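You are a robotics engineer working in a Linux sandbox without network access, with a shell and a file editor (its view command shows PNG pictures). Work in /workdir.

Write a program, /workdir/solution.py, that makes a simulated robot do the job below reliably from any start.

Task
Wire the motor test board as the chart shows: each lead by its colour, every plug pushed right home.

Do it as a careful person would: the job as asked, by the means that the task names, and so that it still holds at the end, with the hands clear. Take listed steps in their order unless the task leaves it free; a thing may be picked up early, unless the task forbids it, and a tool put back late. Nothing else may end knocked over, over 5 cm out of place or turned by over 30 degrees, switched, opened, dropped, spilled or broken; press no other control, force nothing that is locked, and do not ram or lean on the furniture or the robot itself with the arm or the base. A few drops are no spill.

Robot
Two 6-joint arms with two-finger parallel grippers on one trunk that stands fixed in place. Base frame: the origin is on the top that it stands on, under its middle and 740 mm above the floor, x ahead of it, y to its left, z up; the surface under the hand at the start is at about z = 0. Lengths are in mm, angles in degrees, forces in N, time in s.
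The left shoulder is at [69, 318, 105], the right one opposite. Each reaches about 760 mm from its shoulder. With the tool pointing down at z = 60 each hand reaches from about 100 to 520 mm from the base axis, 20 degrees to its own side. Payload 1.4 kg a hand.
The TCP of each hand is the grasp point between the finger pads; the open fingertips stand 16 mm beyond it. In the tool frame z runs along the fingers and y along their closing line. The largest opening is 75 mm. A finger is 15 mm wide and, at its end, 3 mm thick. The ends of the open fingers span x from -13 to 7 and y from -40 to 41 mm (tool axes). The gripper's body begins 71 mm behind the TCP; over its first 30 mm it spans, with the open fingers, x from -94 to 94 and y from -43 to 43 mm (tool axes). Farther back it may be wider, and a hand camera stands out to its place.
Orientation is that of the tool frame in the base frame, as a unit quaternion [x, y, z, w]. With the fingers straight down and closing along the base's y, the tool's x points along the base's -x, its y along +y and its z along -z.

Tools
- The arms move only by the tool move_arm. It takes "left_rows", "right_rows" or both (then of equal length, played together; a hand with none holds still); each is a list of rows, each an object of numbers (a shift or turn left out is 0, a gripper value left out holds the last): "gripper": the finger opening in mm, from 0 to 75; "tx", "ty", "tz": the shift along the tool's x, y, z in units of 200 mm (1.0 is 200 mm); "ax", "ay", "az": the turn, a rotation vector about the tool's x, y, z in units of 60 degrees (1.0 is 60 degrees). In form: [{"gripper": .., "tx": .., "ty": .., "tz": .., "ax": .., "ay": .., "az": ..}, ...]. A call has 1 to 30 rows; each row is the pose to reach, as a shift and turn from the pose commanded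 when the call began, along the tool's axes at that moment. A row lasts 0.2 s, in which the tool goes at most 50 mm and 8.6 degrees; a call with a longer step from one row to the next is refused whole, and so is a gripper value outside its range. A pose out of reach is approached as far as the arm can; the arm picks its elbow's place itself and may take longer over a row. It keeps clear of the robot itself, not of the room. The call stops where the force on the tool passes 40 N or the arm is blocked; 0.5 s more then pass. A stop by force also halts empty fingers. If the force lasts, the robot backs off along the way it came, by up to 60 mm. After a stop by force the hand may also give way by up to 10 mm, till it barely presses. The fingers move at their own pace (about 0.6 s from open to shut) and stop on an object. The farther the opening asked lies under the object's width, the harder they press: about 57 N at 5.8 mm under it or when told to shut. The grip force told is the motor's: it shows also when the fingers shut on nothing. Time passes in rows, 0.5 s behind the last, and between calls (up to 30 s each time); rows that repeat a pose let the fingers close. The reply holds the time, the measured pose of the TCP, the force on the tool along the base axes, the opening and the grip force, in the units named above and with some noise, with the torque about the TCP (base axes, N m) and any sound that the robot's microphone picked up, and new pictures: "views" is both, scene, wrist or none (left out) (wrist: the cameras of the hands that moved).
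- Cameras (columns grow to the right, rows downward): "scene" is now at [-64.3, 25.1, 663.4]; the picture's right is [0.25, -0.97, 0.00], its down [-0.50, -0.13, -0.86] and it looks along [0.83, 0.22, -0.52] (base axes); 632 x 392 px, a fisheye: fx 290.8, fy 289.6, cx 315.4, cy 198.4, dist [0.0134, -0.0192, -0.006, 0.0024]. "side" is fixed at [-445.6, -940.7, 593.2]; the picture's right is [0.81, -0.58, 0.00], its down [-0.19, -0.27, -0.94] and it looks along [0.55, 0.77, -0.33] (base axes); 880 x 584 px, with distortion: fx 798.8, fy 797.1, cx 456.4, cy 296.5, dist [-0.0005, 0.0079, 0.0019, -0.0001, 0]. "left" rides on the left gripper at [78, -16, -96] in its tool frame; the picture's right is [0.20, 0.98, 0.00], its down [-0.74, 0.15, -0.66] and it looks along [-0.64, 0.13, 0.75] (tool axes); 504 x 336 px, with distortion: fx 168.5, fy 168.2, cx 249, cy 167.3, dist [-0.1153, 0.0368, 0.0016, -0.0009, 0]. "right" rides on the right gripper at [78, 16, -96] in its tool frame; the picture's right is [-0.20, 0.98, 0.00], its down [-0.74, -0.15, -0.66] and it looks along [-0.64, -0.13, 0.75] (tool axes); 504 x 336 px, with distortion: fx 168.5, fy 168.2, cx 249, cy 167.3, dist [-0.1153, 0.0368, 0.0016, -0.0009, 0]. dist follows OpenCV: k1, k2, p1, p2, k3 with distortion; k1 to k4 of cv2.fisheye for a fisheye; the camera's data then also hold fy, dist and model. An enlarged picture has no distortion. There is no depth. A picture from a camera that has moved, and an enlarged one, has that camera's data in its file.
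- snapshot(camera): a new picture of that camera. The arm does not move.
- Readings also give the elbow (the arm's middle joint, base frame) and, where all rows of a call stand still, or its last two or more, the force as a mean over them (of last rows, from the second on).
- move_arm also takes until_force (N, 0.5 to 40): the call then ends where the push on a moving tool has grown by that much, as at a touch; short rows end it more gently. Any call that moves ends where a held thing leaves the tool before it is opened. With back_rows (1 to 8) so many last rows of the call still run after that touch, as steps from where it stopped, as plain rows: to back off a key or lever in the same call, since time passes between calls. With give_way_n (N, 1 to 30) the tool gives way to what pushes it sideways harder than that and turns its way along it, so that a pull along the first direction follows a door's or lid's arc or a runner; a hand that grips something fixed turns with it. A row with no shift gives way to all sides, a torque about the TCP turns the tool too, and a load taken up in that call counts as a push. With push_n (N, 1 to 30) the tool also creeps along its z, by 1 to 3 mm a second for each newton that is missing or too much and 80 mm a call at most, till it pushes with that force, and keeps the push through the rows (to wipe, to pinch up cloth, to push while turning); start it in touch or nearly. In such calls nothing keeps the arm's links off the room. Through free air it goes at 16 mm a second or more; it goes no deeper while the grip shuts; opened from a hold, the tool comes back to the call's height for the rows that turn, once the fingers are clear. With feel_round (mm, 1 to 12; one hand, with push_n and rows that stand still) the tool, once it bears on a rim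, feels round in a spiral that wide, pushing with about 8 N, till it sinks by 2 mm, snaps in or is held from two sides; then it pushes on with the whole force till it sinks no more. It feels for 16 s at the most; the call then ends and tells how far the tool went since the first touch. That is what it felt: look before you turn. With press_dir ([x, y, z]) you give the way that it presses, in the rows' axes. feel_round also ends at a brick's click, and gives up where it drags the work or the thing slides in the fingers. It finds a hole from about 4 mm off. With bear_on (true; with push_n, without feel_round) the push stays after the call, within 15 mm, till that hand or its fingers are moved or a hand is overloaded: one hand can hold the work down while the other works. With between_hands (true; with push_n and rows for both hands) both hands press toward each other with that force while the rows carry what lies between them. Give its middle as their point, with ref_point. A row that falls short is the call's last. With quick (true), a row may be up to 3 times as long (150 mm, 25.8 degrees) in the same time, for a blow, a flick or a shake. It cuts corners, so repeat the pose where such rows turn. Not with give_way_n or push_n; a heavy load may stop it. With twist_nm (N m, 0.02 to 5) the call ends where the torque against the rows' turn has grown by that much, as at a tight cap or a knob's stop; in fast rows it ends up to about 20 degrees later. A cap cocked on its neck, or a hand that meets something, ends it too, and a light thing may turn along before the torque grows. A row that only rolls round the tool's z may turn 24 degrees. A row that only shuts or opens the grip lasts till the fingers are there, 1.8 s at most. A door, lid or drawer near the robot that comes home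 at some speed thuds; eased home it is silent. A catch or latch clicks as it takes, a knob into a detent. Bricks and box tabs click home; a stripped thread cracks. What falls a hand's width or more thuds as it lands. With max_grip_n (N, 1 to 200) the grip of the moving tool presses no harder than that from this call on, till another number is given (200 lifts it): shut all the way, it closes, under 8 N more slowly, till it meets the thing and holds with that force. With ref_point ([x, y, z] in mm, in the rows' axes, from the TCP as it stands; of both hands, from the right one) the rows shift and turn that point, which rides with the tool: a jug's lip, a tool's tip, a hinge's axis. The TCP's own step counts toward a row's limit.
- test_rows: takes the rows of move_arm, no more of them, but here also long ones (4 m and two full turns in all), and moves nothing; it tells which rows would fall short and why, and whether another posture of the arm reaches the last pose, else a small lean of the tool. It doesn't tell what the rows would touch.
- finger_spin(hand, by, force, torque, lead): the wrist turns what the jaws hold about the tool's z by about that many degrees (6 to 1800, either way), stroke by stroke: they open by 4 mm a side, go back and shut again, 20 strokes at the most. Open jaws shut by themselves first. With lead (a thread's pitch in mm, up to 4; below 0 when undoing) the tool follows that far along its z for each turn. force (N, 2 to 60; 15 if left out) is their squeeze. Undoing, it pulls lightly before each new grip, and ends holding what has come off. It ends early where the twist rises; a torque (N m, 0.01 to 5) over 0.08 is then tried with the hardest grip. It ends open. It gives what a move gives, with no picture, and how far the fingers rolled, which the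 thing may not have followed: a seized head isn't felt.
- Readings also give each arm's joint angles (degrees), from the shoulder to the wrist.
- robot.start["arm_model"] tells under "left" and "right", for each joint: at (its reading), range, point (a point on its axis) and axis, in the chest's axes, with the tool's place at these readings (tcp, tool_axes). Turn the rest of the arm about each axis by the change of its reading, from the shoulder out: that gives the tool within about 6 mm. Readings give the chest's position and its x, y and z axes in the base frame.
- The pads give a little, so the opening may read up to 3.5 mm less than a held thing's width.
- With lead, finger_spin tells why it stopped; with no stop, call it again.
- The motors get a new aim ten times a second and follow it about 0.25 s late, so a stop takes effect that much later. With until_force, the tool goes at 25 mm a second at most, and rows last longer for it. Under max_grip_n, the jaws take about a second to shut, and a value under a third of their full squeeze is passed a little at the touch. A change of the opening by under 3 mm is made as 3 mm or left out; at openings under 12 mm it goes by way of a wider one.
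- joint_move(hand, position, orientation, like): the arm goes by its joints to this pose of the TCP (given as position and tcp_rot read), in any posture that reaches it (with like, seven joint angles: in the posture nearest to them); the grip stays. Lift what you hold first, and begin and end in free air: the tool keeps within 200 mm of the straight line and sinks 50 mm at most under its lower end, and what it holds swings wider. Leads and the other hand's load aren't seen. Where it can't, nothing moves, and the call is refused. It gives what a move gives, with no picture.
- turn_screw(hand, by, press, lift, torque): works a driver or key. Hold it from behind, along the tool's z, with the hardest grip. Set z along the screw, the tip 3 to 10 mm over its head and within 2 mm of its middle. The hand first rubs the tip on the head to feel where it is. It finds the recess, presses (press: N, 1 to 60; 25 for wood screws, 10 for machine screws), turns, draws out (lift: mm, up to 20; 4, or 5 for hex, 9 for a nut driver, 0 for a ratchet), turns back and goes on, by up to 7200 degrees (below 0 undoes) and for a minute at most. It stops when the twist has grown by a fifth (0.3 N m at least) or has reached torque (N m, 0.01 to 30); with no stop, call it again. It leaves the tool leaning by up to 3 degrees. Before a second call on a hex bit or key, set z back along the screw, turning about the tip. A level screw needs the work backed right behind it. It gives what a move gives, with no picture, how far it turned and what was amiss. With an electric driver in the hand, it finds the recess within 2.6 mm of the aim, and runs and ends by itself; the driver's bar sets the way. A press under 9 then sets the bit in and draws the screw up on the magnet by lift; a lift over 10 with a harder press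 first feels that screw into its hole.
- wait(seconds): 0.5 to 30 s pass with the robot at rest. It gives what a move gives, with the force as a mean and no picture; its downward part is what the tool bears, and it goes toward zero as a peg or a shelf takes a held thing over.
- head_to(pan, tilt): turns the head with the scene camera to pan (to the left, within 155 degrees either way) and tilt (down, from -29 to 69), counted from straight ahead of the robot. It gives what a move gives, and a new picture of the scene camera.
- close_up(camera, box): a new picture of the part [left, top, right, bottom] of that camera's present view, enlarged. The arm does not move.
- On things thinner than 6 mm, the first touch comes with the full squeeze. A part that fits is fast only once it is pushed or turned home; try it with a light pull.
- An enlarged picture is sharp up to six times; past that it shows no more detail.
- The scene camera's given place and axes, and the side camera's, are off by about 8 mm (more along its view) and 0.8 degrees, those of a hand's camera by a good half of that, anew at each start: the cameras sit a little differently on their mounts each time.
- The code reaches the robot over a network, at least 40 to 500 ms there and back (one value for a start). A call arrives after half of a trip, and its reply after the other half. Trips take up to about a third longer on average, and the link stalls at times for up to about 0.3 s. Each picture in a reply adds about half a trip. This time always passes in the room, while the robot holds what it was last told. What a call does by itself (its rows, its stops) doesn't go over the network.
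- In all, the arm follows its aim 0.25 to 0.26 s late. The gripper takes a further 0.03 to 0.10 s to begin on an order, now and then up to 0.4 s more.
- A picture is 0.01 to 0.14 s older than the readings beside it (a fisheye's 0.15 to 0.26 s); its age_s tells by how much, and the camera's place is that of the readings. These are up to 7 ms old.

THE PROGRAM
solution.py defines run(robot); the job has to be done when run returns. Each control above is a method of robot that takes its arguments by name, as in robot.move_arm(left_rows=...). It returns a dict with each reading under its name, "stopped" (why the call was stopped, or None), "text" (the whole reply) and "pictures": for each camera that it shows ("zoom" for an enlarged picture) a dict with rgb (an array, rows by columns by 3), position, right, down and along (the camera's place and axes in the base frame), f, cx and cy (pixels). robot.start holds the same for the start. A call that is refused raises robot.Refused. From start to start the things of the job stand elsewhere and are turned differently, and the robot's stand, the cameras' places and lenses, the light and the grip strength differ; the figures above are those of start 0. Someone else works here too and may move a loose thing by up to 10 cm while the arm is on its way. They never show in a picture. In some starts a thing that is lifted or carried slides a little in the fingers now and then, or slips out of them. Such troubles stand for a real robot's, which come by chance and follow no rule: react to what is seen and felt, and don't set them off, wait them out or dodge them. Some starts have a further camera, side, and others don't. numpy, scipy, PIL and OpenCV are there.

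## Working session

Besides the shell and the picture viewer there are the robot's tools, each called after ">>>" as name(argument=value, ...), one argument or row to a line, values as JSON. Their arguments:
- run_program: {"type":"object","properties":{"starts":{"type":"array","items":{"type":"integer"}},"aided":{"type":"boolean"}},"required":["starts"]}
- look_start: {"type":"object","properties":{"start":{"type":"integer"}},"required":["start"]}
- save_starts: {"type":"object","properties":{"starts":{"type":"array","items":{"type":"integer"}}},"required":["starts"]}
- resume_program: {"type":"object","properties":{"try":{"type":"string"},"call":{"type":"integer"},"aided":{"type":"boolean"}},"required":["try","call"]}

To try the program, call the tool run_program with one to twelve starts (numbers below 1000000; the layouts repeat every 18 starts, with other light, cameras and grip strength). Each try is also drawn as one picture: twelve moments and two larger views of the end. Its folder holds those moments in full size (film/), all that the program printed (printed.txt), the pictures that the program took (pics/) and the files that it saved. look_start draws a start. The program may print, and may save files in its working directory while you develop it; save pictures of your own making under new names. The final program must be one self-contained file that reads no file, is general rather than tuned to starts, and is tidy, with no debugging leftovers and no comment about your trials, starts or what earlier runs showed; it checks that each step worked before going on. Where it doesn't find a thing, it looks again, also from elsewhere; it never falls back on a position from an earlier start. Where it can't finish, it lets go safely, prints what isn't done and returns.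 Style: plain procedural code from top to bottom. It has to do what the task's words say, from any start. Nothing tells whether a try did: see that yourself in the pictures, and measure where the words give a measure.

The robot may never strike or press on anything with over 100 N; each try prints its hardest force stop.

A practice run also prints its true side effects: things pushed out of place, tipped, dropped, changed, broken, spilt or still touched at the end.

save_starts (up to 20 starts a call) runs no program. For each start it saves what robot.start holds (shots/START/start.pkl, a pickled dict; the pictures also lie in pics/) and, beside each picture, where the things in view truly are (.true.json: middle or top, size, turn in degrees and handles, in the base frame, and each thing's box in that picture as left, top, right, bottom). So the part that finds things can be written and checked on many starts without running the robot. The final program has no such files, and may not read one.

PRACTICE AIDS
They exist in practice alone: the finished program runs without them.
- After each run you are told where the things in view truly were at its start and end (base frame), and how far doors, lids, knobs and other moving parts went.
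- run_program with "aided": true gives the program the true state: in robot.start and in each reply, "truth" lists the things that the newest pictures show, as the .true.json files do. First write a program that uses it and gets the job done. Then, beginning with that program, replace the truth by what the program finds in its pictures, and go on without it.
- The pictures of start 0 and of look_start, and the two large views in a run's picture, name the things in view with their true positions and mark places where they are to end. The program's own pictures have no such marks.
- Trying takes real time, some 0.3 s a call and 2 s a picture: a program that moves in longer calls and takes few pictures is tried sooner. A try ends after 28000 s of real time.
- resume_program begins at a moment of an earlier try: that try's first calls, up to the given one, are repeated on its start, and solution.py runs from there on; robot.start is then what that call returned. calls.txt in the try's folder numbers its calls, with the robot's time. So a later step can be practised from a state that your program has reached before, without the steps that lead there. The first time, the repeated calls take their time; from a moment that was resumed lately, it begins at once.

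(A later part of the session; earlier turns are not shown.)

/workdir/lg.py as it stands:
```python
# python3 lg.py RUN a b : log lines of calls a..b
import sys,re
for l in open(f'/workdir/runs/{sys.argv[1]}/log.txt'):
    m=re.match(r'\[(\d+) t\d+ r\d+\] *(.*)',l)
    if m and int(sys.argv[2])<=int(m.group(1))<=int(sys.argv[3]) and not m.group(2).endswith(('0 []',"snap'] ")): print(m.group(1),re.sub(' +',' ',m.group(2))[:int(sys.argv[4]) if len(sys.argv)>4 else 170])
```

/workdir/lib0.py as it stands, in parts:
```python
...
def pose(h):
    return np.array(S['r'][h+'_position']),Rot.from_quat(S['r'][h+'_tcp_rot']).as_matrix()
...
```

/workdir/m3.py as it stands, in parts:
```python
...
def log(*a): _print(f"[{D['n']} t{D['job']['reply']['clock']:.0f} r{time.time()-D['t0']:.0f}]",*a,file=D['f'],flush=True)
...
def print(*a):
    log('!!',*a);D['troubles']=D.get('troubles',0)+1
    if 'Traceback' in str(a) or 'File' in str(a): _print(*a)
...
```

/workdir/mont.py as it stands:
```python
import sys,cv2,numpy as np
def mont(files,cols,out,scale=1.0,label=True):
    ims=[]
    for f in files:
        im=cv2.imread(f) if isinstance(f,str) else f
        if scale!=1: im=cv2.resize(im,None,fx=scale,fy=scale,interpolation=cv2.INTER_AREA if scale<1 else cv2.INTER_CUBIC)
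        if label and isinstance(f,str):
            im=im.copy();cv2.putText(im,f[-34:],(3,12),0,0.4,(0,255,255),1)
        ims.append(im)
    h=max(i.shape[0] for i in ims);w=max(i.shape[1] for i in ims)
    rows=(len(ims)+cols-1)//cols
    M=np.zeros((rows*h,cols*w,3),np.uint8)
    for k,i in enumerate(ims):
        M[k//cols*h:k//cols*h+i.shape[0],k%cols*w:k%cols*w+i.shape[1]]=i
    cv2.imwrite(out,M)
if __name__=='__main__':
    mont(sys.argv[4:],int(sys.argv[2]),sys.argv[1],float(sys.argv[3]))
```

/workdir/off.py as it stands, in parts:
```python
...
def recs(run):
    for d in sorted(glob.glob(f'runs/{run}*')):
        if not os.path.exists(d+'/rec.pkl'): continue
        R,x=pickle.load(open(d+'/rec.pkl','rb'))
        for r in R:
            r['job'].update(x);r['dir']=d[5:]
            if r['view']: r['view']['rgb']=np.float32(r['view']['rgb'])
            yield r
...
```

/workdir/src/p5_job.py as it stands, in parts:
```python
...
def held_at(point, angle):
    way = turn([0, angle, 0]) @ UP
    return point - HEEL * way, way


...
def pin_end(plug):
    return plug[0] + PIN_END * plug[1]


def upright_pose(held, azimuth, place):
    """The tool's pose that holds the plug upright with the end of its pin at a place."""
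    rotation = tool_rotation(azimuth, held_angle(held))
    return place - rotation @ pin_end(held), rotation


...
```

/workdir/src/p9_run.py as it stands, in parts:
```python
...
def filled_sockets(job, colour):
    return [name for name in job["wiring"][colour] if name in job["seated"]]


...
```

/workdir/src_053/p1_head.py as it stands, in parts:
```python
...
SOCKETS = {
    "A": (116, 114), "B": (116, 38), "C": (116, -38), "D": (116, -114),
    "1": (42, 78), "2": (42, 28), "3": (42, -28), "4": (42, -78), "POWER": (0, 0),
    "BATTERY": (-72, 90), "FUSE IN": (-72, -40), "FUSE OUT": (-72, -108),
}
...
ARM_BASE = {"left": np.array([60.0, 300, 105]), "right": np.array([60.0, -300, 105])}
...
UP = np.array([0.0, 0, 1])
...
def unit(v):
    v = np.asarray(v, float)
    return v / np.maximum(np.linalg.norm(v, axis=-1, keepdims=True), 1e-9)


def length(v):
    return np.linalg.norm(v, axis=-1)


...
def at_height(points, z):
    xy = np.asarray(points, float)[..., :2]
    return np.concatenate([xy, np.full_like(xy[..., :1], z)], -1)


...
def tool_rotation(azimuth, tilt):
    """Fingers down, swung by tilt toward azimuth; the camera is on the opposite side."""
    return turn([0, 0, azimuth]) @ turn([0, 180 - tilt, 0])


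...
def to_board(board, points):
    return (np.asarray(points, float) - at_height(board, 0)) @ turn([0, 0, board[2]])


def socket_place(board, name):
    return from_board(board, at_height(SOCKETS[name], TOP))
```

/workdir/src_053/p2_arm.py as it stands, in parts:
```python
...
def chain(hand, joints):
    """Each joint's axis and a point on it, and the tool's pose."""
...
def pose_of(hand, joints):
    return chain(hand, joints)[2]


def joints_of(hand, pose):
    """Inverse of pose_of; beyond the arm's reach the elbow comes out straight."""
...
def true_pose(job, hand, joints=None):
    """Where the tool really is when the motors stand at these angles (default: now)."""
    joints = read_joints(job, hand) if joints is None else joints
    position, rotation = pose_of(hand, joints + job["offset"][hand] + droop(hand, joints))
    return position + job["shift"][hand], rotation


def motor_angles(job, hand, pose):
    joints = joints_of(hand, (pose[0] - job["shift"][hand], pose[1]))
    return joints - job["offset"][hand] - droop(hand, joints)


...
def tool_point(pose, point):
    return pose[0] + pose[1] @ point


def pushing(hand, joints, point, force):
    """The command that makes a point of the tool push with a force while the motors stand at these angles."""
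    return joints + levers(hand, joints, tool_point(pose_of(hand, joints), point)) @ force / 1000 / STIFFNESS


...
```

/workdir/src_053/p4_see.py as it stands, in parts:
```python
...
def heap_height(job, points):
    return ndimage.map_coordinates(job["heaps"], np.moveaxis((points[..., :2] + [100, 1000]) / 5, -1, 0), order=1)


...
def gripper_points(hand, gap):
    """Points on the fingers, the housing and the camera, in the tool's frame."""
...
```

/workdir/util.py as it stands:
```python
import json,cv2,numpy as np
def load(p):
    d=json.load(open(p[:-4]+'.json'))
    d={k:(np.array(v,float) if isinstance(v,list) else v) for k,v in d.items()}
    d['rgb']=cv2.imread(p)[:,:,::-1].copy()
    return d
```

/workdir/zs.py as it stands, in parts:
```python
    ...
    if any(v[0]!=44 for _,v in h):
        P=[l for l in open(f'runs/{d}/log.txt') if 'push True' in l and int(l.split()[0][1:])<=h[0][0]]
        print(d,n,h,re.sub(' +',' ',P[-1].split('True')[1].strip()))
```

```bash
cd /workdir && python3 ev.py 054; grep -H "board moved\|>>" runs/054*/log.txt | grep -v "heard: snap" | cut -c6-260
```

```text
# 054_start44
75:yel2 l98 <the held thing l> !stopped in row 1 (left | 113:yel2 l94 sw t. OK | 171:yel1 !is not where it seemed | 186:yel1 hov l-74 put | 229:yel1 hov l59 sw t. OK | 294:gre2 r72 r94 <the held thing l> <stopped (right h> !stopped in row 1 (righ | 361:gre2 l33 put | 400:gre2 hov l47 sw !cannot be stood up put | 453:gre2 l19 t. push-. push-. <the arm was bloc> push-. <the arm was bloc> push-. <the arm was bloc> <the arm was bloc> push- t. OK | 568:gre1 hov0 PULL t. OK | 626:gre1 hov PULL t. push-. OK | 692:gre1 hov0 PULL t. OK | 747:gre1 hov0 PULL t. OK | 805:gre1 hov0 PULL t. OK | 859:gre1 hov0 PULL t. OK | 911:gre1
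# 054_start47
75:yel2 l113 put | 121:yel2 l-61 put | 148:yel2 hov l76 sw t. OK | 207:yel1 l77 put | 243:yel1 l75 sw t. OK | 297:gre2 l98 put | 335:gre2 l87 sw t. OK | 398:gre1 <the held thing l> !stopped in row 1 (left | 419:gre1 l67 put | 453:gre1 hov l80 sw t. OK | 512:blu2 l93 sw t. OK | 579:blu1 l87 !cannot be stood up put | 610:blu1 l78 sw t. OK | 667:whi2 r65 put | 698:whi2 l69 sw t. OK | 764:whi1 l77 sw t. OK | 821:bla2 l91 sw sw t. push-. OK | 926:bla1 l48 sw sw t. push- !arm does not follow put BOARD [12.6 -9.6 3.9] | 1010:bla1 l54 sw sw t. push-.. push- !arm does not follow put | 1109:bla1 hov l80 <the held thing l> !stopped in row 1 (left | 1154:bla1 hov !is not where it seemed | 1182:bla1 PULL t. push-. OK | 1233:bla1
# 054_start57
75:yel2 l92 sw t. OK | 134:yel1 l94 put | 161:yel1 l67 sw t. OK | 214:gre2 r92 r79 sw t. OK | 297:gre1 r95 put | 327:gre1 r78 sw t. OK | 385:blu2 l79 sw t. OK | 443:blu1 !fingers did not close  | 462:blu1 l82 put | 491:blu1 hov0 PULL t. OK | 539:blu1 l81 sw t. OK | 596:whi2 r71 sw t. OK | 658:whi1 r75 sw t. OK | 720:bla2 l74 sw t. push-. OK | 789:bla1 r57 put | 813:bla1 r54 !cannot be stood up put | 849:bla1 hov r52 sw t. push- !arm does not follow put | 919:bla1 r58 <the held thing l> !stopped in row 1 (righ | 966:bla1 PULL t. push-. OK | 1021:bla1 r84 sw sw !has slipped in fingers put | 1091:bla1 r77 sw sw t. push-. OK | 1182:red2
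# 054_start59
76:yel2 l113 put | 99:yel2 l83 sw t. OK | 158:yel1 l84 put | 189:yel1 l87 sw t. OK | 245:gre2 r81 put | 273:gre2 l80 sw t. OK | 328:gre1 l70 !cannot be stood up put | 360:gre1 l59 sw t. OK | 414:blu2 l91 sw t. OK | 486:blu1 l96 sw t. OK | 538:whi2 r80 put | 566:whi2 l79 sw t. OK | 632:whi1 l84 sw t. OK | 691:bla2 l97 sw t. push-. push-.. push-. OK | 803:bla1 l72 sw t. push-... <pop'] ['next_plu>. !pin does not come to r BOARD [14. -7.8 4. ] !has come out of socket | 923:bla2 l99 r84 sw t. push-. OK | 1031:bla1 <the force on the> !stopped in row 4 (righ | 1051:bla1 r-76 put | 1077:bla1 hov l77 sw t. push-.... !pin does not come to r | 1180:bla1 l98 <the held thing l> !stopped in row 1 (left | 1229:bla1 PULL t. push-. push-. push-.. push- t. push-. push-. push-. OK | 1337:bla1
054_start44/log.txt:[105 t158 r134]    >> ['stopped in row 1 (left hand): the held thing left the tool; the commanded pose is now the measured one'] ['stand_up', 'swing', 'press_on']
054_start44/log.txt:[353 t531 r701]    >> ['stopped in row 1 (right hand): the held thing left the tool; the commanded pose is now the measured one'] ['stand_up', 'swing', 'press_on']
054_start44/log.txt:[354 t532 r704]    >> ['stopped (right hand): the held thing left the tool; the commanded pose is now the measured one'] ['swing', 'press_on', 'anchor']
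054_start44/log.txt:[518 t775 r1495]    >> ['stopped in row 3 (left hand): the arm was blocked; the commanded pose is now the measured one'] ['next_plug', 'plug_in', 'push_home', 'push']
054_start44/log.txt:[531 t791 r1579]    >> ['stopped in row 3 (left hand): the arm was blocked; the commanded pose is now the measured one'] ['next_plug', 'plug_in', 'push_home', 'push']
054_start44/log.txt:[540 t803 r1645]    >> ['stopped in row 3 (left hand): the arm was blocked; the commanded pose is now the measured one'] ['next_plug', 'plug_in', 'push_home', 'push']
054_start44/log.txt:[542 t809 r1679]    >> ['stopped in row 21 (left hand): the arm was blocked; the commanded pose is now the measured one'] ['next_plug', 'plug_in', 'push_home', 'push']
054_start44/log.txt:[592 t886 r1897]    >> ['heard: pop'] ['next_plug', 'take_plug', 'pull_out', 'draw_out']
054_start44/log.txt:[651 t983 r2179]    >> ['heard: pop'] ['next_plug', 'take_plug', 'pull_out', 'draw_out']
054_start44/log.txt:[718 t1087 r2465]    >> ['heard: pop'] ['next_plug', 'take_plug', 'pull_out', 'draw_out']
054_start44/log.txt:[775 t1173 r2712]    >> ['heard: pop'] ['next_plug', 'take_plug', 'pull_out', 'draw_out']
054_start44/log.txt:[828 t1260 r2942]    >> ['heard: pop'] ['next_plug', 'take_plug', 'pull_out', 'draw_out']
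054_start44/log.txt:[883 t1353 r3222]    >> ['heard: pop'] ['next_plug', 'take_plug', 'pull_out', 'draw_out']
054_start47/log.txt:[411 t681 r777]    >> ['stopped in row 1 (left hand): the held thing left the tool; the commanded pose is now the measured one'] ['take_plug', 'pick', 'set_grip']
054_start47/log.txt:[1009 t1686 r2705]   board moved [12.6 -9.6  3.9]
054_start47/log.txt:[1146 t1904 r3181]    >> ['stopped in row 1 (left hand): the held thing left the tool; the commanded pose is now the measured one'] ['stand_up', 'swing', 'press_on']
054_start47/log.txt:[1189 t1984 r3262]    >> ['heard: pop'] ['next_plug', 'take_plug', 'pull_out', 'draw_out']
054_start57/log.txt:[513 t800 r1278]    >> ['heard: pop'] ['next_plug', 'take_plug', 'pull_out', 'draw_out']
054_start57/log.txt:[958 t1484 r2702]    >> ['stopped in row 1 (right hand): the held thing left the tool; the commanded pose is now the measured one'] ['stand_up', 'swing', 'press_on']
054_start57/log.txt:[980 t1517 r2774]    >> ['heard: pop'] ['next_plug', 'take_plug', 'pull_out', 'draw_out']
054_start59/log.txt:[891 t1247 r2092]    >> ['heard: pop'] ['next_plug', 'plug_in', 'come_down']
054_start59/log.txt:[922 t1292 r2197]   board moved [14.  -7.8  4. ]
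054_start59/log.txt:[1043 t1482 r2521]    >> ['stopped in row 4 (right hand): the force on the tool passed its limit at 40 N (the readings are from after the stop); the commanded pose is now the measured one'] ['take_plug', 'pick', 'come_down']
054_start59/log.txt:[1221 t1746 r3029]    >> ['stopped in row 1 (left hand): the held thing left the tool; the commanded pose is now the measured one'] ['stand_up', 'swing', 'press_on']
054_start59/log.txt:[1238 t1772 r3064]    >> ['heard: pop'] ['next_plug', 'take_plug', 'pull_out', 'draw_out']
```

```bash
cd /workdir && for a in "054_start47 860 1110" "054_start57 750 920" "054_start59 730 925"; do echo "# $a"; python3 lg.py $a 170 | grep "held\|touch\|down \|push\|!!\|anchor" ; done | cut -c1-150
```

```text
# 054_start47 860 1110
876 held [-1.3 -0. 9. ] 37.4 exp 24.0 0.61 10.5 [([-282, -222, 52], 90), ([-93, -150, 64], 14)]
878 held [-1.3 -0. 9. ] 37.3 exp 24.0 0.6 10.5 [([-281, -222, 52], 89), ([-94, -150, 83], 14)]
892 held [-1.4 -0. 8.7] 31.2 exp 24.0 0.6 10.5 [([-281, -221, 52], 90), ([-93, -148, 61], 10)]
896 held [-1.4 0. 8.8] 31.0 exp 31.2 0.62 10.5 [([-31, -247, 9], 74), ([-76, -120, 53], 3)]
896 touch az -23 hinge [-3.5 0.5 13.3] socket off [0.6 0.6] 0.65
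900 down [ 0.5 0.3 -3.1]
907 push False [-0.1 -0.3 -4.3] 8 3.1/3 3.7/14 6.3/21 8.0/22 9.3/26 9.5/30
914 down [ 0.4 -0.2 -2.4]
919 push True [ 0.1 -0.2 -9.4] 9 2.4/2 5.7/12 12.8/14 15.0/20
947 held [-1.5 -0.6 8.2] 78.0 exp 48.0 0.67 9.9 [([-47, -57, 64], 60), ([-76, -108, 44], 1)]
949 held [-0.9 -0.7 7.1] 77.5 exp 48.0 0.56 9.9 [([-46, -57, 84], 60), ([-76, -108, 44], 1)]
967 held [-6.4 -0.6 0.4] 37.9 exp 24.0 0.57 10.0 [([-46, -51, 68], 18), ([-76, -108, 44], 1)]
969 held [-6.5 -0.7 0.5] 38.2 exp 24.0 0.57 10.0 [([-45, -51, 88], 19), ([-76, -108, 44], 1)]
982 held [-6.6 -0.6 0.5] 31.9 exp 24.0 0.57 10.0 [([-48, -53, 60], 13), ([-76, -108, 44], 1)]
987 held [-6.6 -0.6 0.7] 32.3 exp 31.9 0.55 10.0 [([6, 11, 53], 4), ([-76, -107, 44], 3)]
987 touch az 11 hinge [-10.2 0.2 7.2] socket off [-0.2 1.6] 0.54
992 down [-0.8 -0.7 -3.2]
999 push False [ 83. -26.8 142.9] 9 3.2/2 5.0/12 5.1/12 5.1/12 5.1/12 5.1/12
1000 anchor left [-3. 5. 5.1 12.9 -7.6 1.1]
1001 !! black lead: the arm does not follow
1006 put down [ -46 -251 6]
1032 held [-0.6 -0.5 7.2] 78.0 exp 54.5 0.8 9.9 [([-44, -54, 63], 60), ([-76, -108, 46], 3)]
1034 held [-0.6 -0.5 7.1] 77.8 exp 54.5 0.8 9.9 [([-44, -55, 83], 60), ([-76, -108, 46], 3)]
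1050 held [-3.6 -1.6 3.4] 36.3 exp 24.0 0.54 9.8 [([-46, -51, 61], 19), ([-76, -108, 46], 2)]
1052 held [-3.8 -1.6 3.6] 37.1 exp 24.0 0.55 9.8 [([-45, -51, 81], 19), ([-76, -108, 46], 2)]
1064 held [-3.8 -1.6 3.6] 34.8 exp 24.0 0.48 9.8 [([-46, -53, 57], 19), ([-76, -108, 46], 2)]
1066 held [-3.9 -1.6 3.6] 35.9 exp 24.0 0.52 9.8 [([-47, -52, 76], 19), ([-76, -108, 46], 2)]
1071 held [-3.9 -1.6 3.9] 35.2 exp 35.9 0.41 9.6 [([13, 11, 52], 17), ([-76, -108, 46], 2)]
1071 touch az 9 hinge [-7.9 -0.8 12. ] socket off [-0.5 0.3] 0.56
1074 down [ 2. 0.8 -1.1]
1077 push False [ 4.1 -0.3 1. ] 9 1.1/1 2.8/11
1084 down [ 1.1 1.8 -0.4]
1091 down [ 1.4 1.8 -0.8]
1098 push False [ 78.4 -23. 163.9] 9 0.8/1 4.0/10 4.0/11 4.1/10 4.1/11 4.1/11
1099 anchor left [-2.9 6.6 3.6 14.1 -8.5 2.4]
1100 !! black lead: the arm does not follow
1105 put down [-116 -246 6]
# 054_start57 750 920
755 held [ 2.2 -0.2 9.7] 20.4 exp 24.0 0.72 9.9 [([-162, 47, 7], 83), ([-73, 49, 55], 0)]
759 held [ 2.2 -0.2 9.8] 20.2 exp 20.4 0.66 9.9 [([-139, 36, 10], 73), ([-9, -12, 53], 1)]
759 touch az -50 hinge [ 0.6 0.2 13.4] socket off [ 1.5 -0.3] 0.53
768 down [-0.2 -0.2 -2.5]
775 push False [ 0.2 0.1 -4.9] 8 2.5/-1 5.1/10 6.9/15 8.7/22 10.9/24 14.5/25
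777 down [-0.2 -0.1 -2.5]
782 push True [ 0.1 -0.2 -10. ] 9 2.5/2 7.0/12 13.5/12 14.4/20
809 put down [-191 -41 6]
836 held [ 0.4 0.2 14. ] 68.1 exp 53.7 0.44 9.7 [([-52, -56, 59], 49), ([-2, -4, 44], 1)]
838 held [ 0.2 -0. 14. ] 66.3 exp 53.7 0.49 9.7 [([-53, -57, 77], 50), ([-2, -4, 44], 1)]
840 held [ 0.2 0. 14.1] 66.3 exp 53.7 0.5 9.7 [([-55, -59, 94], 50), ([-2, -4, 44], 1)]
840 !! black lead: the plug cannot be stood up
845 put down [-183 67 6]
876 held [-0.9 -0.3 12. ] 56.1 exp 51.9 0.6 10.2 [([-48, -54, 61], 35), ([-2, -4, 44], 1)]
887 held [-1.2 0.9 11.4] 25.2 exp 24.0 0.49 9.9 [([-49, -55, 61], 5), ([-2, -4, 44], 1)]
889 held [-1.2 0.9 11.3] 25.5 exp 24.0 0.55 9.9 [([-49, -56, 78], 5), ([-2, -4, 44], 1)]
894 held [-1.3 0.9 11.3] 25.7 exp 25.5 0.53 9.9 [([-75, -99, 53], 1), ([-2, -4, 44], 1)]
894 touch az 38 hinge [-3. 0.4 15.2] socket off [ 0.6 -0.5] 0.66
901 down [-0.3 0.7 -2.7]
908 push False [ 72.8 56.8 129.1] 9 2.7/7 5.5/14 6.2/15 6.2/15 6.2/15 6.2/14
909 anchor right [ 0.3 6.2 2.3 12.1 0.9 -1.1]
910 !! black lead: the arm does not follow
915 put down [-172 -92 6]
# 054_start59 730 925
745 held [ 0.2 -0.3 12.6] 24.2 exp 24.0 0.62 9.6 [([-97, -146, 61], 0), ([-193, -225, 6], 88)]
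750 held [ 0.2 -0.3 12.7] 24.3 exp 24.2 0.64 9.6 [([-83, -116, 53], 2), ([-179, -215, 6], 88)]
750 touch az -49 hinge [-1.5 -0. 16.4] socket off [ 4.1 -1.1] 0.64
759 down [ 0.2 0.6 -2.3]
762 push False [-0.1 -0.4 -2.4] 8 2.3/4 2.9/14
765 down [ 0.3 0.8 -2.2]
768 push False [ 0.6 0.2 -2.3] 8 2.2/5 2.7/14
774 down [ 0.3 -0.2 -0.2]
779 down [ 2.3 -1.3 -1.5]
782 push False [-0.1 0. -2.5] 8 1.5/4 3.0/14
791 down [ 0.8 0.7 -2.8]
796 push True [-0.2 -0.1 -9.4] 9 2.8/5 5.2/9 10.1/16 12.5/20
821 held [-2.3 0.2 10.2] 65.5 exp 71.5 0.6 10.4 [([-72, -106, 44], 2), ([-44, -51, 58], 52)]
834 held [-3.7 -1. 8. ] 17.8 exp 24.0 0.51 9.6 [([-72, -106, 44], 2), ([-47, -49, 62], 4)]
839 held [-3.7 -1. 8.1] 17.6 exp 17.8 0.52 9.6 [([-72, -106, 44], 2), ([4, -12, 53], 1)]
839 touch az -16 hinge [-7.9 -0.3 16.4] socket off [-0.1 1. ] 0.53
848 down [-0.2 -0.3 -3.1]
855 push False [ 95.6 -30.4 121.5] 9 3.1/2 3.3/4 3.2/6 3.2/5 3.2/4 3.2/5
864 down [107.1 -42.9 135.2]
873 down [110.6 -44.4 141.9]
882 down [114.3 -45.2 146.2]
891 down [145.8 -36.1 216.3]
902 held [-3.6 -0.9 8.4] 17.1 exp 17.8 0.54 9.6 [([95, -74, 88], 19), ([143, -33, 266], 37)]
913 held [-3.6 -0.9 8.3] 17.2 exp 17.8 0.56 9.6 [([98, -85, 80], 13), ([130, -59, 262], 36)]
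913 !! black lead: the pin does not come to rest beside its socket
915 anchor left [ 2. 5.5 16.8 -5.9 -6.8 3. ]
922 !! black lead: the plug has come out of socket FUSE OUT
```

```bash
cd /workdir && python3 lg.py 054_start44 294 460 200 | grep -v "free\|anchor" | head -40; H=300 python3 show.py 054_start44:z80,z325,h312,h335,b360,b567,z9999
```

```text
294 == green ['C', '3'] 1
300 see 360 [([192, -422, 6], 54, 0.93), ([154, -404, 6], 59, 0.77)]
302 see 180 [([192, -422, 6], 55, 0.98), ([154, -405, 6], 61, 0.83)]
308 ste 55 [([190, -422, 5], 59, 89, 0.97), ([149, -404, 5], 59, 83, 0.66)] T [([149, -411, 7], 84), ([190, -428, 6], 90)]
308 plan right 2 28 [-28. 27. 92. 59. 73. 93.]
313 shut 9.9 [-2.4 0.5 1.5]
314 picked right [-0.1 0. 13.2] 72 9.9
324 drawn from heap
326 see 180 [([208, -386, 7], 55, 1.0), ([152, -400, 9], 50, 0.84)]
332 ste 55 [([205, -385, 5], 61, 93, 0.74), ([150, -400, 5], 58, 84, 0.71)] T [([151, -407, 7], 84), ([207, -392, 6], 90)]
332 plan right 22 28 [-21. 29. 83. 76. 86. 91.]
336 shut 10.5 [ 0.1 0.5 -1.6]
337 picked right [-0.6 0. 9.3] 94 10.5
340 laid [ 42 122 30]
344 held [-0.6 -0.3 9.3] 92.1 exp 94.4 0.65 10.5 [([72, -33, 60], 55), ([134, -1, 34], 69)]
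353 >> ['stopped in row 1 (right hand): the held thing left the tool; the commanded pose is now the measured one'] ['stand_up', 'swing', 'press_on']
354 !! green lead: stopped in row 1 (right hand): the held thing left the tool; the commanded pose is now the measured one
361 == green ['C', '3'] 2
363 see 180 [([90, -24, 36], 176, 0.44)]
373 see 360 [([90, -24, 36], 175, 0.44)]
375 see 180 [([90, -24, 36], 176, 0.39)]
384 ste 55 [([78, -23, 36], 174, 32, 0.47), ([138, 2, 28], -16, 51, 0.37)] T [([78, -29, 41], 31), ([135, -2, 34], 71)]
384 plan left 5 28 [36. 50. 40. 84. 90. 52.]
391 shut 3.8 [ 1.6 -0.2 -0.2]
392 picked left [ 1.5 0. 10.2] 33 3.8
396 put down [100 232 6]
400 == green ['C', '3'] 3
406 ste 170 [([104, 228, 12], -70, 47, 0.62)] T [([110, 223, 12], 60)]
412 ste 55 [([104, 228, 11], -71, 58, 0.61)] T [([110, 223, 12], 60)]
412 plan left -13 28 [ -9. 19. 97. 60. 79. 105.]
417 shut 10.1 [-1.2 -0.6 -1. ]
418 picked left [-0.1 0. 9.5] 47 10.1
421 laid [ 16 -149 30]
425 held [-0.3 -0.4 9.3] 53.4 exp 47.2 0.74 9.9 [([69, -86, 67], 33), ([-4, -215, 9], 72)]
439 swung at [ 59 -78 21] -6 23,24,0.6,10.7 19,25,1.4,10.7 16,26,2.6,10.7 11,26,3.2,10.7 7,29,3.8,10.7 -1,31,3.6,10.9
440 held [-4.7 -1.2 -2. ] 20.3 exp 24.0 0.51 9.9 [([76, -83, 64], 17), ([0, -214, 9], 75)]
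442 held [-4.6 -1.3 -2.2] 20.4 exp 24.0 0.41 9.9 [([76, -83, 84], 17), ([3, -214, 8], 80)]
444 held [-1. -0.4 8. ] 4.6 exp 24.0 0.39 9.9 [([75, -83, 108], 17), ([11, -213, 8], 80)]
444 !! green lead: the plug cannot be stood up
449 put down [ 50 232 6]
```

View /workdir/v/a.png

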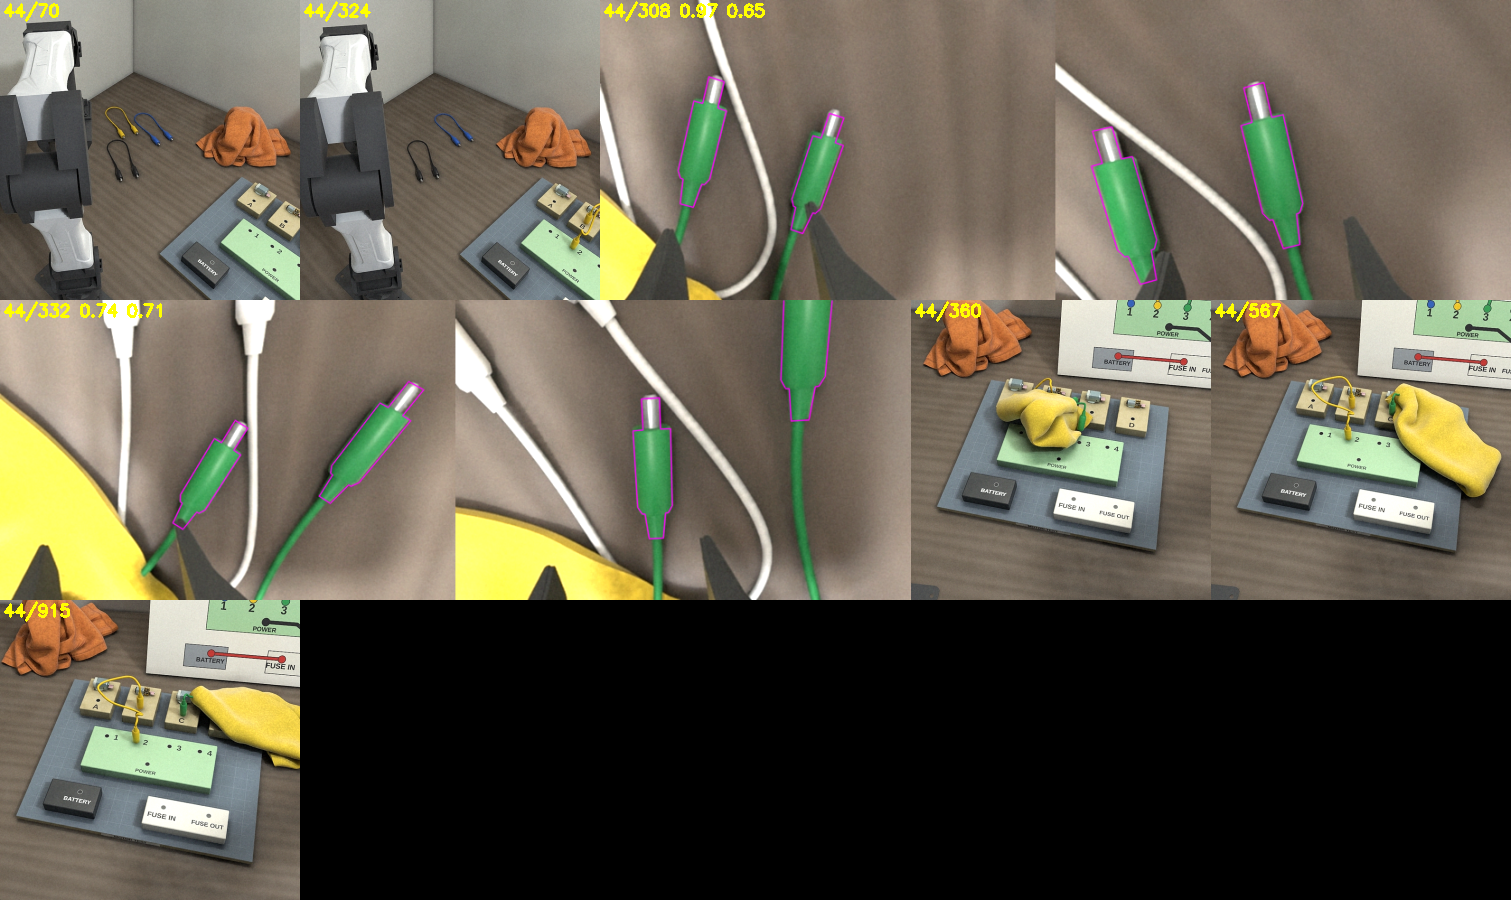

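```bash
cd /workdir && grep -l test_rows *.py old/* 2>/dev/null | head; grep -rh -i "fall short\|falls short\|fell short\|would fall\|all rows" runs/*/printed.txt runs/*/log.txt 2>/dev/null | sort | uniq -c | sort -rn | head -8 | cut -c1-400; sed -n '/^def gripper_points/,/^def clear/p' src/p4_see.py; cat > t17.py <<'E'
from off import *
import re
rows=[]
for run in ('050','051','053','054'):
  R=[r for r in recs(run) if r['kind']=='held']
  for d in sorted({r['dir'] for r in R}):
    L=open(f'runs/{d}/log.txt').read().split('\n')
    for i,l in enumerate(L):
        m=re.match(r'\[(\d+) .*touch az (\S+) hinge \[(.*?)\]',l)
        if not m: continue
        n=int(m[1]);r=[r for r in R if r['dir']==d and r['n']<=n][-1];job=r['job'];h=r['hand']
        ang=float(re.search(r'held \[.*?\] (\S+)',L[i-1])[1])
        if run=='054' and r['colour']=='black': ang+=11 if filled_sockets(job,'black') else -11
        held=held_at(np.array(m[3].split(),float),ang)
        p=tool_point(true_pose(job,h),pin_end(held));name=min(SOCKETS,key=lambda s:length(socket_place(job['board'],s)-p))
        home=motor_angles(job,h,upright_pose(held,float(m[2]),socket_place(job['board'],name)-9*UP))
        nxt=next((x for x in L[i:] if ' push ' in x),'')
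        o=[]
        for f in (0,8,17,22,29):
            j=pushing(h,home,pin_end(held),-f*UP);pose=pose_of(h,j);pts=pose[0]+gripper_points(h,10)@pose[1].T;s,e,w=chain(h,j)[1][1:4]
            o.append((length(pts[:,None]-np.linspace(s,e,30)).min(),length((pts-ARM_BASE[h])[:,:2]).min(),length(pts[:,:2]).min()))
        rows.append((np.array(o),d,n,name,h[0],round(ang),m[2],home.round(),re.sub(' +',' ',nxt.split('push')[-1])[:70]))
rows.sort(key=lambda r:r[0][3,0])
for r in rows[:16]: print(*[r[0][:,k].round().astype(int) for k in range(2)],*r[1:])
E
OMP_NUM_THREADS=1 python3 t17.py
```

```text
m6.py
def gripper_points(hand, gap):
    """Points on the fingers, the housing and the camera, in the tool's frame."""
    fingers = [(x, side * min(gap / 2 + 3 + 30 * part, 47), 16 - 88 * part)
               for part in (0, 0.07, 0.14, 0.2, 0.35, 0.5, 0.65, 0.8, 1) for side in (-1, 1)
               for x in np.linspace(7, -4 - 86 * part, 6)]
    housing = itertools.product((-88, -44, 0), (-42, 0, 42), (-75, -130, -200))
    camera = itertools.product((74, 102), MIRROR[hand] * np.array([0, 15, 30]), (-96, -124))
    bracket = itertools.product((20, 40, 58), (-15, 0, 15), (-92,))
    return np.array([*fingers, *housing, *camera, *bracket], float)


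def clear(job, hand, pose, gap, margin):
[49 35 18  8  3] [63 48 31 22 11] 054_start59 839 POWER l 29 -16 [ 14. -29. 141.  41.  89.  -0.]  False [ 95.6 -30.4 121.5] 9 3.1/2 3.3/4 3.2/6 3.2/5 3.2/4 3.2/5
[51 30  9 10  4] [71 49 25 12  2] 054_start59 1119 POWER l 38 -17 [ 15. -34. 148.  30.  89.  -0.]  False [13.6 -4.9 15.5] 9 2.5/6 2.8/5
[74 52 27 14  5] [94 71 47 33 16] 054_start57 894 FUSE OUT r 37 38 [ 37. -28. 144.  27.  88.   1.]  False [ 72.8 56.8 129.1] 9 2.7/7 5.5/14 6.2/15 6.2/15 6.2/15 6.2/14
[68 54 38 29 19] [78 65 51 44 34] 050_start22 779 BATTERY l 22 -36 [ 39. -24. 136.  43.  92.   5.]  True [ 1.8 0.8 -8.4] 9 2.2/-0 5.0/13 11.4/14 11.4/14
[65 53 39 32 22] [73 63 52 46 37] 050_start29 1182 POWER l 20 -9 [ 10. -21. 135.  47.  92.   1.]  True [ 1.1 0.1 -8.9] 10 2.6/4 5.4/12 10.8/17 10.8/14
[69 58 46 40 30] [78 69 59 54 47] 053_start41 972 POWER l 20 -16 [ 15. -19. 134.  48.  90.   0.]  True [ 0.3 -0.4 -9.1] 10 2.4/3 4.9/12 10.5/16 11.5/16
[86 69 52 42 28] [104  87  69  59  45] 054_start47 650 1 l 29 9 [ -9. -20. 136.  35.  92.   0.]  True [ 0.2 0.7 -8.9] 6 2.7/2 5.6/12 13.5/15 13.9/18
[75 64 52 45 36] [85 76 66 61 53] 053_start41 913 FUSE OUT l 20 -48 [ 47. -17. 133.  46.  90.   0.]  True [ 0.4 0.1 -9.3] 9 2.6/3 5.2/12 9.8/17 11.9/20
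[77 64 50 46 46] [71 64 49 42 25] 054_start47 987 POWER l 43 11 [ 23. -41. 154.  30. 114.  27.]  False [ 83. -26.8 142.9] 9 3.2/2 5.0/12 5.1/12 5.1/12 5.1/12 5.1/12
[62 55 48 46 44] [72 66 60 56 51] 051_start36 862 BATTERY l 18 19 [  6. -26. 138.  52.  99.  20.]  True [ 0.3 0.1 -9.3] 11 2.5/2 5.3/12 11.4/13 12.5/19
[88 72 55 46 31] [104  88  71  62  49] 050_start29 537 2 l 28 -1 [  3. -19. 135.  36.  92.   1.]  True [ 0.3 -0.8 -9.6] 2 2.8/4 5.4/11 13.8/11 14.4/17
[85 70 54 48 46] [77 69 51 40 28] 054_start47 1071 POWER l 46 9 [ 26. -40. 154.  25. 116.  25.]  False [ 4.1 -0.3 1. ] 9 1.1/1 2.8/11
[96 79 60 50 38] [115  98  79  69  55] 053_start51 1101 POWER l 30 -10 [  9. -17. 136.  32.  88.  -2.]  True [ 0.1 0.7 -9.3] 10 2.9/5 5.5/11 11.1/17 14.5/18
[71 63 55 51 45] [84 80 75 71 65] 053_start41 1186 BATTERY l 25 69 [  4. -33. 143.  66. 115.  73.]  True [ 0.3 0.7 -9.3] 11 2.1/2 5.6/12 11.2/13 11.3/19
[70 63 55 52 47] [77 71 65 62 57] 053_start51 1160 BATTERY l 16 31 [-11. -22. 135.  53.  94.  18.]  True [ 0.3 0.1 -9.3] 11 2.5/6 5.0/11 10.6/14 12.1/20
[71 63 55 52 47] [70 69 67 64 59] 051_start37 889 BATTERY l 23 32 [ 15. -36. 142.  59. 104.  42.]  True [-0.3 0.2 -9.4] 11 1.4/2 5.2/14 11.2/14 11.4/18
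```

```bash
cd /workdir && cat m6.py | head -40; grep -l "test_rows" runs/*/calls.txt | head; for f in $(grep -l "test_rows" runs/*/calls.txt | head -3); do d=$(dirname $f); cat $d/log.txt $d/printed.txt 2>/dev/null | cut -c1-420 | head -24; done
```

```text
def main(job):
    out=[];h='right';origin,axes=read_pose(job,h);first=True
    for z in(15,60,120):
      for tilt in(-25,0,20,38):
        for az in range(-120,121,20):
            R=tool_rotation(az,tilt);poses=[(np.array([60+r,-300.,z]),R) for r in range(320,69,-10)]
            rows=[dict(zip(("tx","ty","tz","ax","ay","az"),np.r_[(p-origin)@axes/200,turn_between(axes,R)/60].tolist())) for p,R in poses]
            try: r=job['robot'].test_rows(right_rows=rows);t=r['text']
            except Exception as e: t=str(e)
            out.append((z,tilt,az,t))
    pickle.dump(out,open('probe.pkl','wb'))
runs/032_start0/calls.txt
```

```bash
cd /workdir && python3 - <<'E'
import pickle,re,collections
P=pickle.load(open('runs/032_start0/probe.pkl','rb'))
c=collections.Counter(re.sub(r'-?[\d.]+','#',t)[:600] for *_,t in P)
for k,v in c.most_common(6): print(v,repr(k))
for p in P:
    if p[:3] in((15,20,0),(15,38,0),(15,20,60)): print(p[:3],p[3][:700])
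E
```

```text
29 "right hand would fall short: row #, #, #, #, #, # (row #: the arm would meet the robot's body; short by # mm and # degrees; no clear posture reaches the last pose from here)"
17 'right hand would fall short: row #, #, #, #, #, #, #, #, #, #, #, #, #, #, #, #, #, #, #, #, #, #, #, #, #, # (row #: joint # at its end (# is at the shoulder); short by # mm and # degrees; no clear posture reaches the last pose from here)'
11 "right hand would fall short: row #, #, #, # (row #: the arm would meet the robot's body; short by # mm and # degrees; no clear posture reaches the last pose from here)"
11 "right hand would fall short: row #, #, #, #, #, #, # (row #: the arm would meet the robot's body; short by # mm and # degrees; no clear posture reaches the last pose from here)"
9 "right hand would fall short: row #, #, #, #, #, #, #, # (row #: the arm would meet the robot's body; short by # mm and # degrees; no clear posture reaches the last pose from here)"
8 "right hand would fall short: row #, #, #, #, # (row #: the arm would meet the robot's body; short by # mm and # degrees; no clear posture reaches the last pose from here)"
(15, 20, 0) right hand would fall short: row 14, 15, 16, 17, 18, 19, 20, 21, 22, 23, 24, 25, 26 (row 14: the arm would meet the robot's body; short by 9.0 mm and 0.0 degrees; no clear posture reaches the last pose from here)
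(15, 20, 60) right hand would fall short: row 21, 22, 23, 24, 25, 26 (row 21: the arm would meet the robot's body; short by 7.0 mm and 0.0 degrees; no clear posture reaches the last pose from here)
(15, 38, 0) right hand would fall short: row 15, 16, 17, 18, 19, 20, 21, 22, 23, 24, 25, 26 (row 15: the arm would meet the robot's body; short by 11.0 mm and 0.0 degrees; no clear posture reaches the last pose from here)
```

```bash
cd /workdir && cat > t18.py <<'E'
from off import *
import re
P=pickle.load(open('runs/032_start0/probe.pkl','rb'));h='right'
for z in (15,60):
  for tilt in (0,20,38):
    o=[]
    for p in P:
        m=re.search(r"\(row (\d+): the arm would meet.*?short by (\S+) mm",p[3])
        if p[:2]==(z,tilt) and m:
            r=320-10*(int(m[1])-1)+min(float(m[2]),10);R=tool_rotation(p[2],tilt);pose=(np.array([60+r,-300.,z]),R)
            pts=pose[0]+gripper_points(h,10)@R.T;s,e,w=chain(h,joints_of(h,pose))[1][1:4]
            o.append(f"{p[2]}:{r:.0f}/{length((pts-ARM_BASE[h])[:,:2]).min():.0f}/{length(pts[:,None]-np.linspace(s,e,30)).min():.0f}")
    print(z,tilt,*o)
E
python3 t18.py
```

```text
15 0 -120:147/87/70 -100:130/89/70 -80:128/87/69 -60:117/82/64 -40:90/44/34 -20:127/47/39 0:165/63/43 20:165/59/40 40:136/57/49 60:116/72/63 80:125/84/66 100:130/89/70 120:150/89/72
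15 20 -100:130/86/67 -80:130/86/69 -60:130/71/63 -40:110/33/44 -20:154/53/47 0:199/61/42 20:198/61/43 40:137/58/49 60:127/68/60 80:130/86/69 100:134/90/71
15 38 -80:129/86/69 -60:129/71/53 -40:140/51/37 -20:180/50/66 0:190/33/52 20:188/40/51 40:175/71/70 60:125/67/51 80:130/87/70
60 0 -120:149/88/76 -100:130/89/75 -80:130/89/76 -60:119/84/69 -40:95/48/50 -20:90/31/34 0:146/44/38 20:147/41/36 40:120/48/49 60:120/75/70 80:128/87/74 100:130/89/75 120:150/89/77
60 20 -100:126/82/75 -80:134/90/75 -60:130/71/65 -40:114/37/51 -20:139/48/42 0:190/52/43 20:187/51/40 40:130/52/47 60:135/75/70 80:134/90/75 100:126/82/75
60 38 -80:130/87/71 -60:140/80/65 -40:130/43/50 -20:168/38/48 0:217/60/42 20:214/62/44 40:130/43/45 60:144/83/69 80:134/91/74
```

```bash
cd /workdir && grep "force on" runs/054_start57/log.txt | cut -c1-260; python3 lg.py 054_start57 1140 1182 170 | grep "held\|touch\|down \|push\|!!\|anchor"; python3 lg.py 054_start59 1031 1050 200; python3 lg.py 054_start59 1238 1337 150 | grep "held\|touch\|down \|push\|!!\|anchor"; python3 lg.py 054_start57 443 515 200 | grep -v "free\|see 180"
cat > t19.py <<'E'
from off import *
seen=set()
for d in sorted(glob.glob('runs/0[45]*'))[::-1]:
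    lay=int(d.split('start')[1])%18
    fs=sorted(glob.glob(d+'/job*.pkl'),key=lambda f:int(f.split('job')[1][:-4]))
    if lay in seen or not fs or int(fs[0].split('job')[1][:-4])>110: continue
    job,n=pickle.load(open(fs[0],'rb'))
    if np.shape(job['heaps'])!=(200,400): continue
    seen.add(lay)
    import json
    T=[t for f in glob.glob(f'shots/{lay}/pics/*.true.json') for t in (lambda j:j if isinstance(j,list) else j.get('things',[]))(json.load(open(f)))]
    P={tuple(t['centre']):t for t in T if t['name']=='green plug'};L=[t for t in T if t['name']=='green lead']
    if not L: print(lay,'none');continue
    mid=np.mean(list(P),0);way=unit(at_height(mid-L[0]['centre'],0))
    print(lay,d,[(to_board(job['board'],p)[:2].round().tolist(),int((heap_height(job,np.array(p)+np.arange(25,-76,-5)[:,None]*way)>0).sum())) for p in P])
E
python3 t19.py
```

```text
[123 t198 r186]    >> ['heard: snap', 'stopped in row 5 (left hand): the force on the tool passed its limit at 40 N (the readings are from after the stop); the commanded pose is now the measured one'] ['next_plug', 'plug_in', 'push_home', 'push']
1143 held [-2.7 0.5 8.4] 24.9 exp 24.0 0.37 9.9 [([-46, -56, 58], 8), ([-74, -111, 44], 1)]
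1145 held [-2.8 0.6 8.1] 25.9 exp 24.0 0.45 9.9 [([-46, -57, 77], 8), ([-74, -111, 44], 1)]
1147 held [-3.2 0.7 8.1] 27.7 exp 24.0 0.48 9.9 [([-47, -57, 96], 9), ([-74, -111, 44], 1)]
1153 held [-3.3 0.7 8.3] 28.0 exp 27.7 0.5 9.9 [([-1, 12, 53], 2), ([-74, -111, 44], 1)]
1153 touch az 44 hinge [-6.9 -0.3 16.1] socket off [-0.6 -0.2] 0.53
1157 down [ 0.4 -0.2 -2.4]
1164 push False [ 0.6 -0.1 -3.2] 9 2.4/1 4.4/12 10.8/18 14.1/24 15.2/24 15.8/31
1170 down [-0.4 0.4 -2.4]
1175 push True [ 0. 0.3 -9.4] 10 2.4/4 6.3/13 12.7/16 15.9/21
1031 == black ['POWER'] 1
1033 see 180 [([-165, -2, 6], 16, 1.0)]
1039 ste 55 [([-163, 4, 7], 16, 90, 0.9)] T [([-163, 3, 6], 90)]
1039 plan right 279 16 [ 75. 23. 101. 21. 84. 65.]
1043 >> ['stopped in row 4 (right hand): the force on the tool passed its limit at 40 N (the readings are from after the stop); the commanded pose is now the measured one'] ['take_plug', 'pick', 'come_down
1043 anchor right [ 0.1 1.5 0.2 -0.1 0.2 -0. ]
1044 !! black lead: stopped in row 4 (right hand): the force on the tool passed its limit at 40 N (the readings are from after the stop); the commanded pose is now the measured one
1044 free 17.6 2.1/2 6.9/10 12.4/13 13.2/19
1245 held [-4. -0.4 1.1] 24.5 exp 25.0 0.47 10.4 [([-96, -140, 68], 5), ([-172, -158, 9], 75)]
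1247 held [-4. -0.4 1.2] 24.7 exp 25.0 0.5 10.4 [([-96, -140, 86], 6), ([-169, -160, 8], 77)]
1249 held [-4. -0.3 1.3] 24.4 exp 25.0 0.5 10.4 [([-96, -140, 106], 6), ([-163, -161, 7], 84)]
1254 held [-4.1 -0.4 1.3] 24.5 exp 24.4 0.55 10.4 [([-82, -117, 53], 3), ([-141, -155, 9], 76)]
1254 touch az -47 hinge [-6.5 0.1 6.1] socket off [ 4.9 -0.3] 0.63
1260 down [ 0.2 0.4 -2.4]
1263 push False [-0.2 -0.1 -2.4] 8 2.4/4 2.9/12
1267 down [-0.1 1.1 -2.1]
1270 push False [ 0.2 -0.1 -2.4] 8 2.1/3 3.0/14
1274 down [-0.8 1.8 -2.2]
1277 push False [-0.5 -0.8 -2.5] 8 2.2/4 3.0/14
1280 down [-0.1 0.1 -0.3]
1284 down [-1.9 -0. -2.4]
1291 push False [-0.8 -0.7 -3.2] 8 2.4/4 3.2/14 3.5/22 6.1/23 7.7/28 8.4/31
1296 held [-4.2 -0.4 1.2] 26.1 exp 24.4 0.59 10.4 [([-65, -105, 53], 4), ([-136, -157, 9], 76)]
1296 touch az -47 hinge [-6.6 0.1 6. ] socket off [ 4.3 -0.3] 0.61
1299 down [-0.2 0.2 -2.3]
1302 push False [ 0.5 0.5 -2.4] 8 2.3/4 2.8/14
1307 down [ 0.4 -0.2 -2.3]
1310 push False [-0.6 -0.7 -2.4] 8 2.3/3 2.9/15
1314 down [ 1.8 -0.5 -2.3]
1321 push False [ 0.3 0.2 -3.6] 8 2.3/3 3.1/15 3.6/21 6.8/24 8.2/27 8.5/30
1325 down [ 0.5 0.3 -2.8]
1330 push True [-0.5 -0.7 -9.3] 9 2.8/6 5.3/12 10.6/18 13.3/19
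443 == blue ['1'] 1
451 ste 55 [([197, 265, 5], 50, 88, 0.59)] T [([199, 260, 6], 90)]
451 plan left 255 16 [-8. 27. 94. 32. 60. 50.]
455 shut 0.0 [ 2.9 -1. 2.4]
455 !! blue lead: the fingers did not close on the plug alone
462 == blue ['1'] 2
468 see 360 [([199, 260, 7], 43, 0.53)]
476 ste 55 [([201, 262, 5], 49, 91, 0.81)] T [([203, 257, 6], 90)]
476 plan left 380 16 [ 7. 13. 114. 18. 75. -105.]
481 shut 1.2 [ 7.1 -1. 6.3]
482 picked left [-12.9 0. 14.8] 82 1.2
486 put down [122 279 6]
491 == blue ['1'] 3
497 ste 170 [] T [([115, 109, 44], 0), ([208, 266, 6], 90)]
509 shut 10.0 [-0.7 0.2 0.1]
513 >> ['heard: pop'] ['next_plug', 'take_plug', 'pull_out', 'draw_out']
514 pulled left A 8.4/0 6.2/-10 5.3/-9 1.5/-8
5 runs/054_start59 [([75.0, -374.0], 0), ([115.0, -382.0], 0)]
3 runs/054_start57 [([74.0, -442.0], 6), ([116.0, -440.0], 0)]
11 runs/054_start47 [([74.0, -369.0], 0), ([116.0, -369.0], 0)]
8 runs/054_start44 [([149.0, -411.0], 8), ([190.0, -428.0], 0)]
15 runs/053_start51 [([29.0, -393.0], 0), ([70.0, -381.0], 0)]
13 runs/053_start49 [([86.0, -443.0], 0), ([126.0, -434.0], 0)]
9 runs/051_start45 [([102.0, -440.0], 0), ([144.0, -440.0], 0)]
6 runs/051_start42 [([81.0, -370.0], 0), ([123.0, -366.0], 0)]
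1 runs/051_start37 [([37.0, -358.0], 8), ([79.0, -362.0], 0)]
0 runs/051_start36 [([90.0, -365.0], 0), ([131.0, -358.0], 0)]
12 runs/050_start30 [([106.0, -369.0], 0), ([146.0, -355.0], 0)]
4 runs/050_start22 [([31.0, -394.0], 7), ([73.0, -406.0], 1)]
2 runs/050_start20 [([162.0, -431.0], 0), ([200.0, -413.0], 0)]
17 runs/041_start71 [([97.0, -389.0], 3), ([139.0, -389.0], 0)]
```

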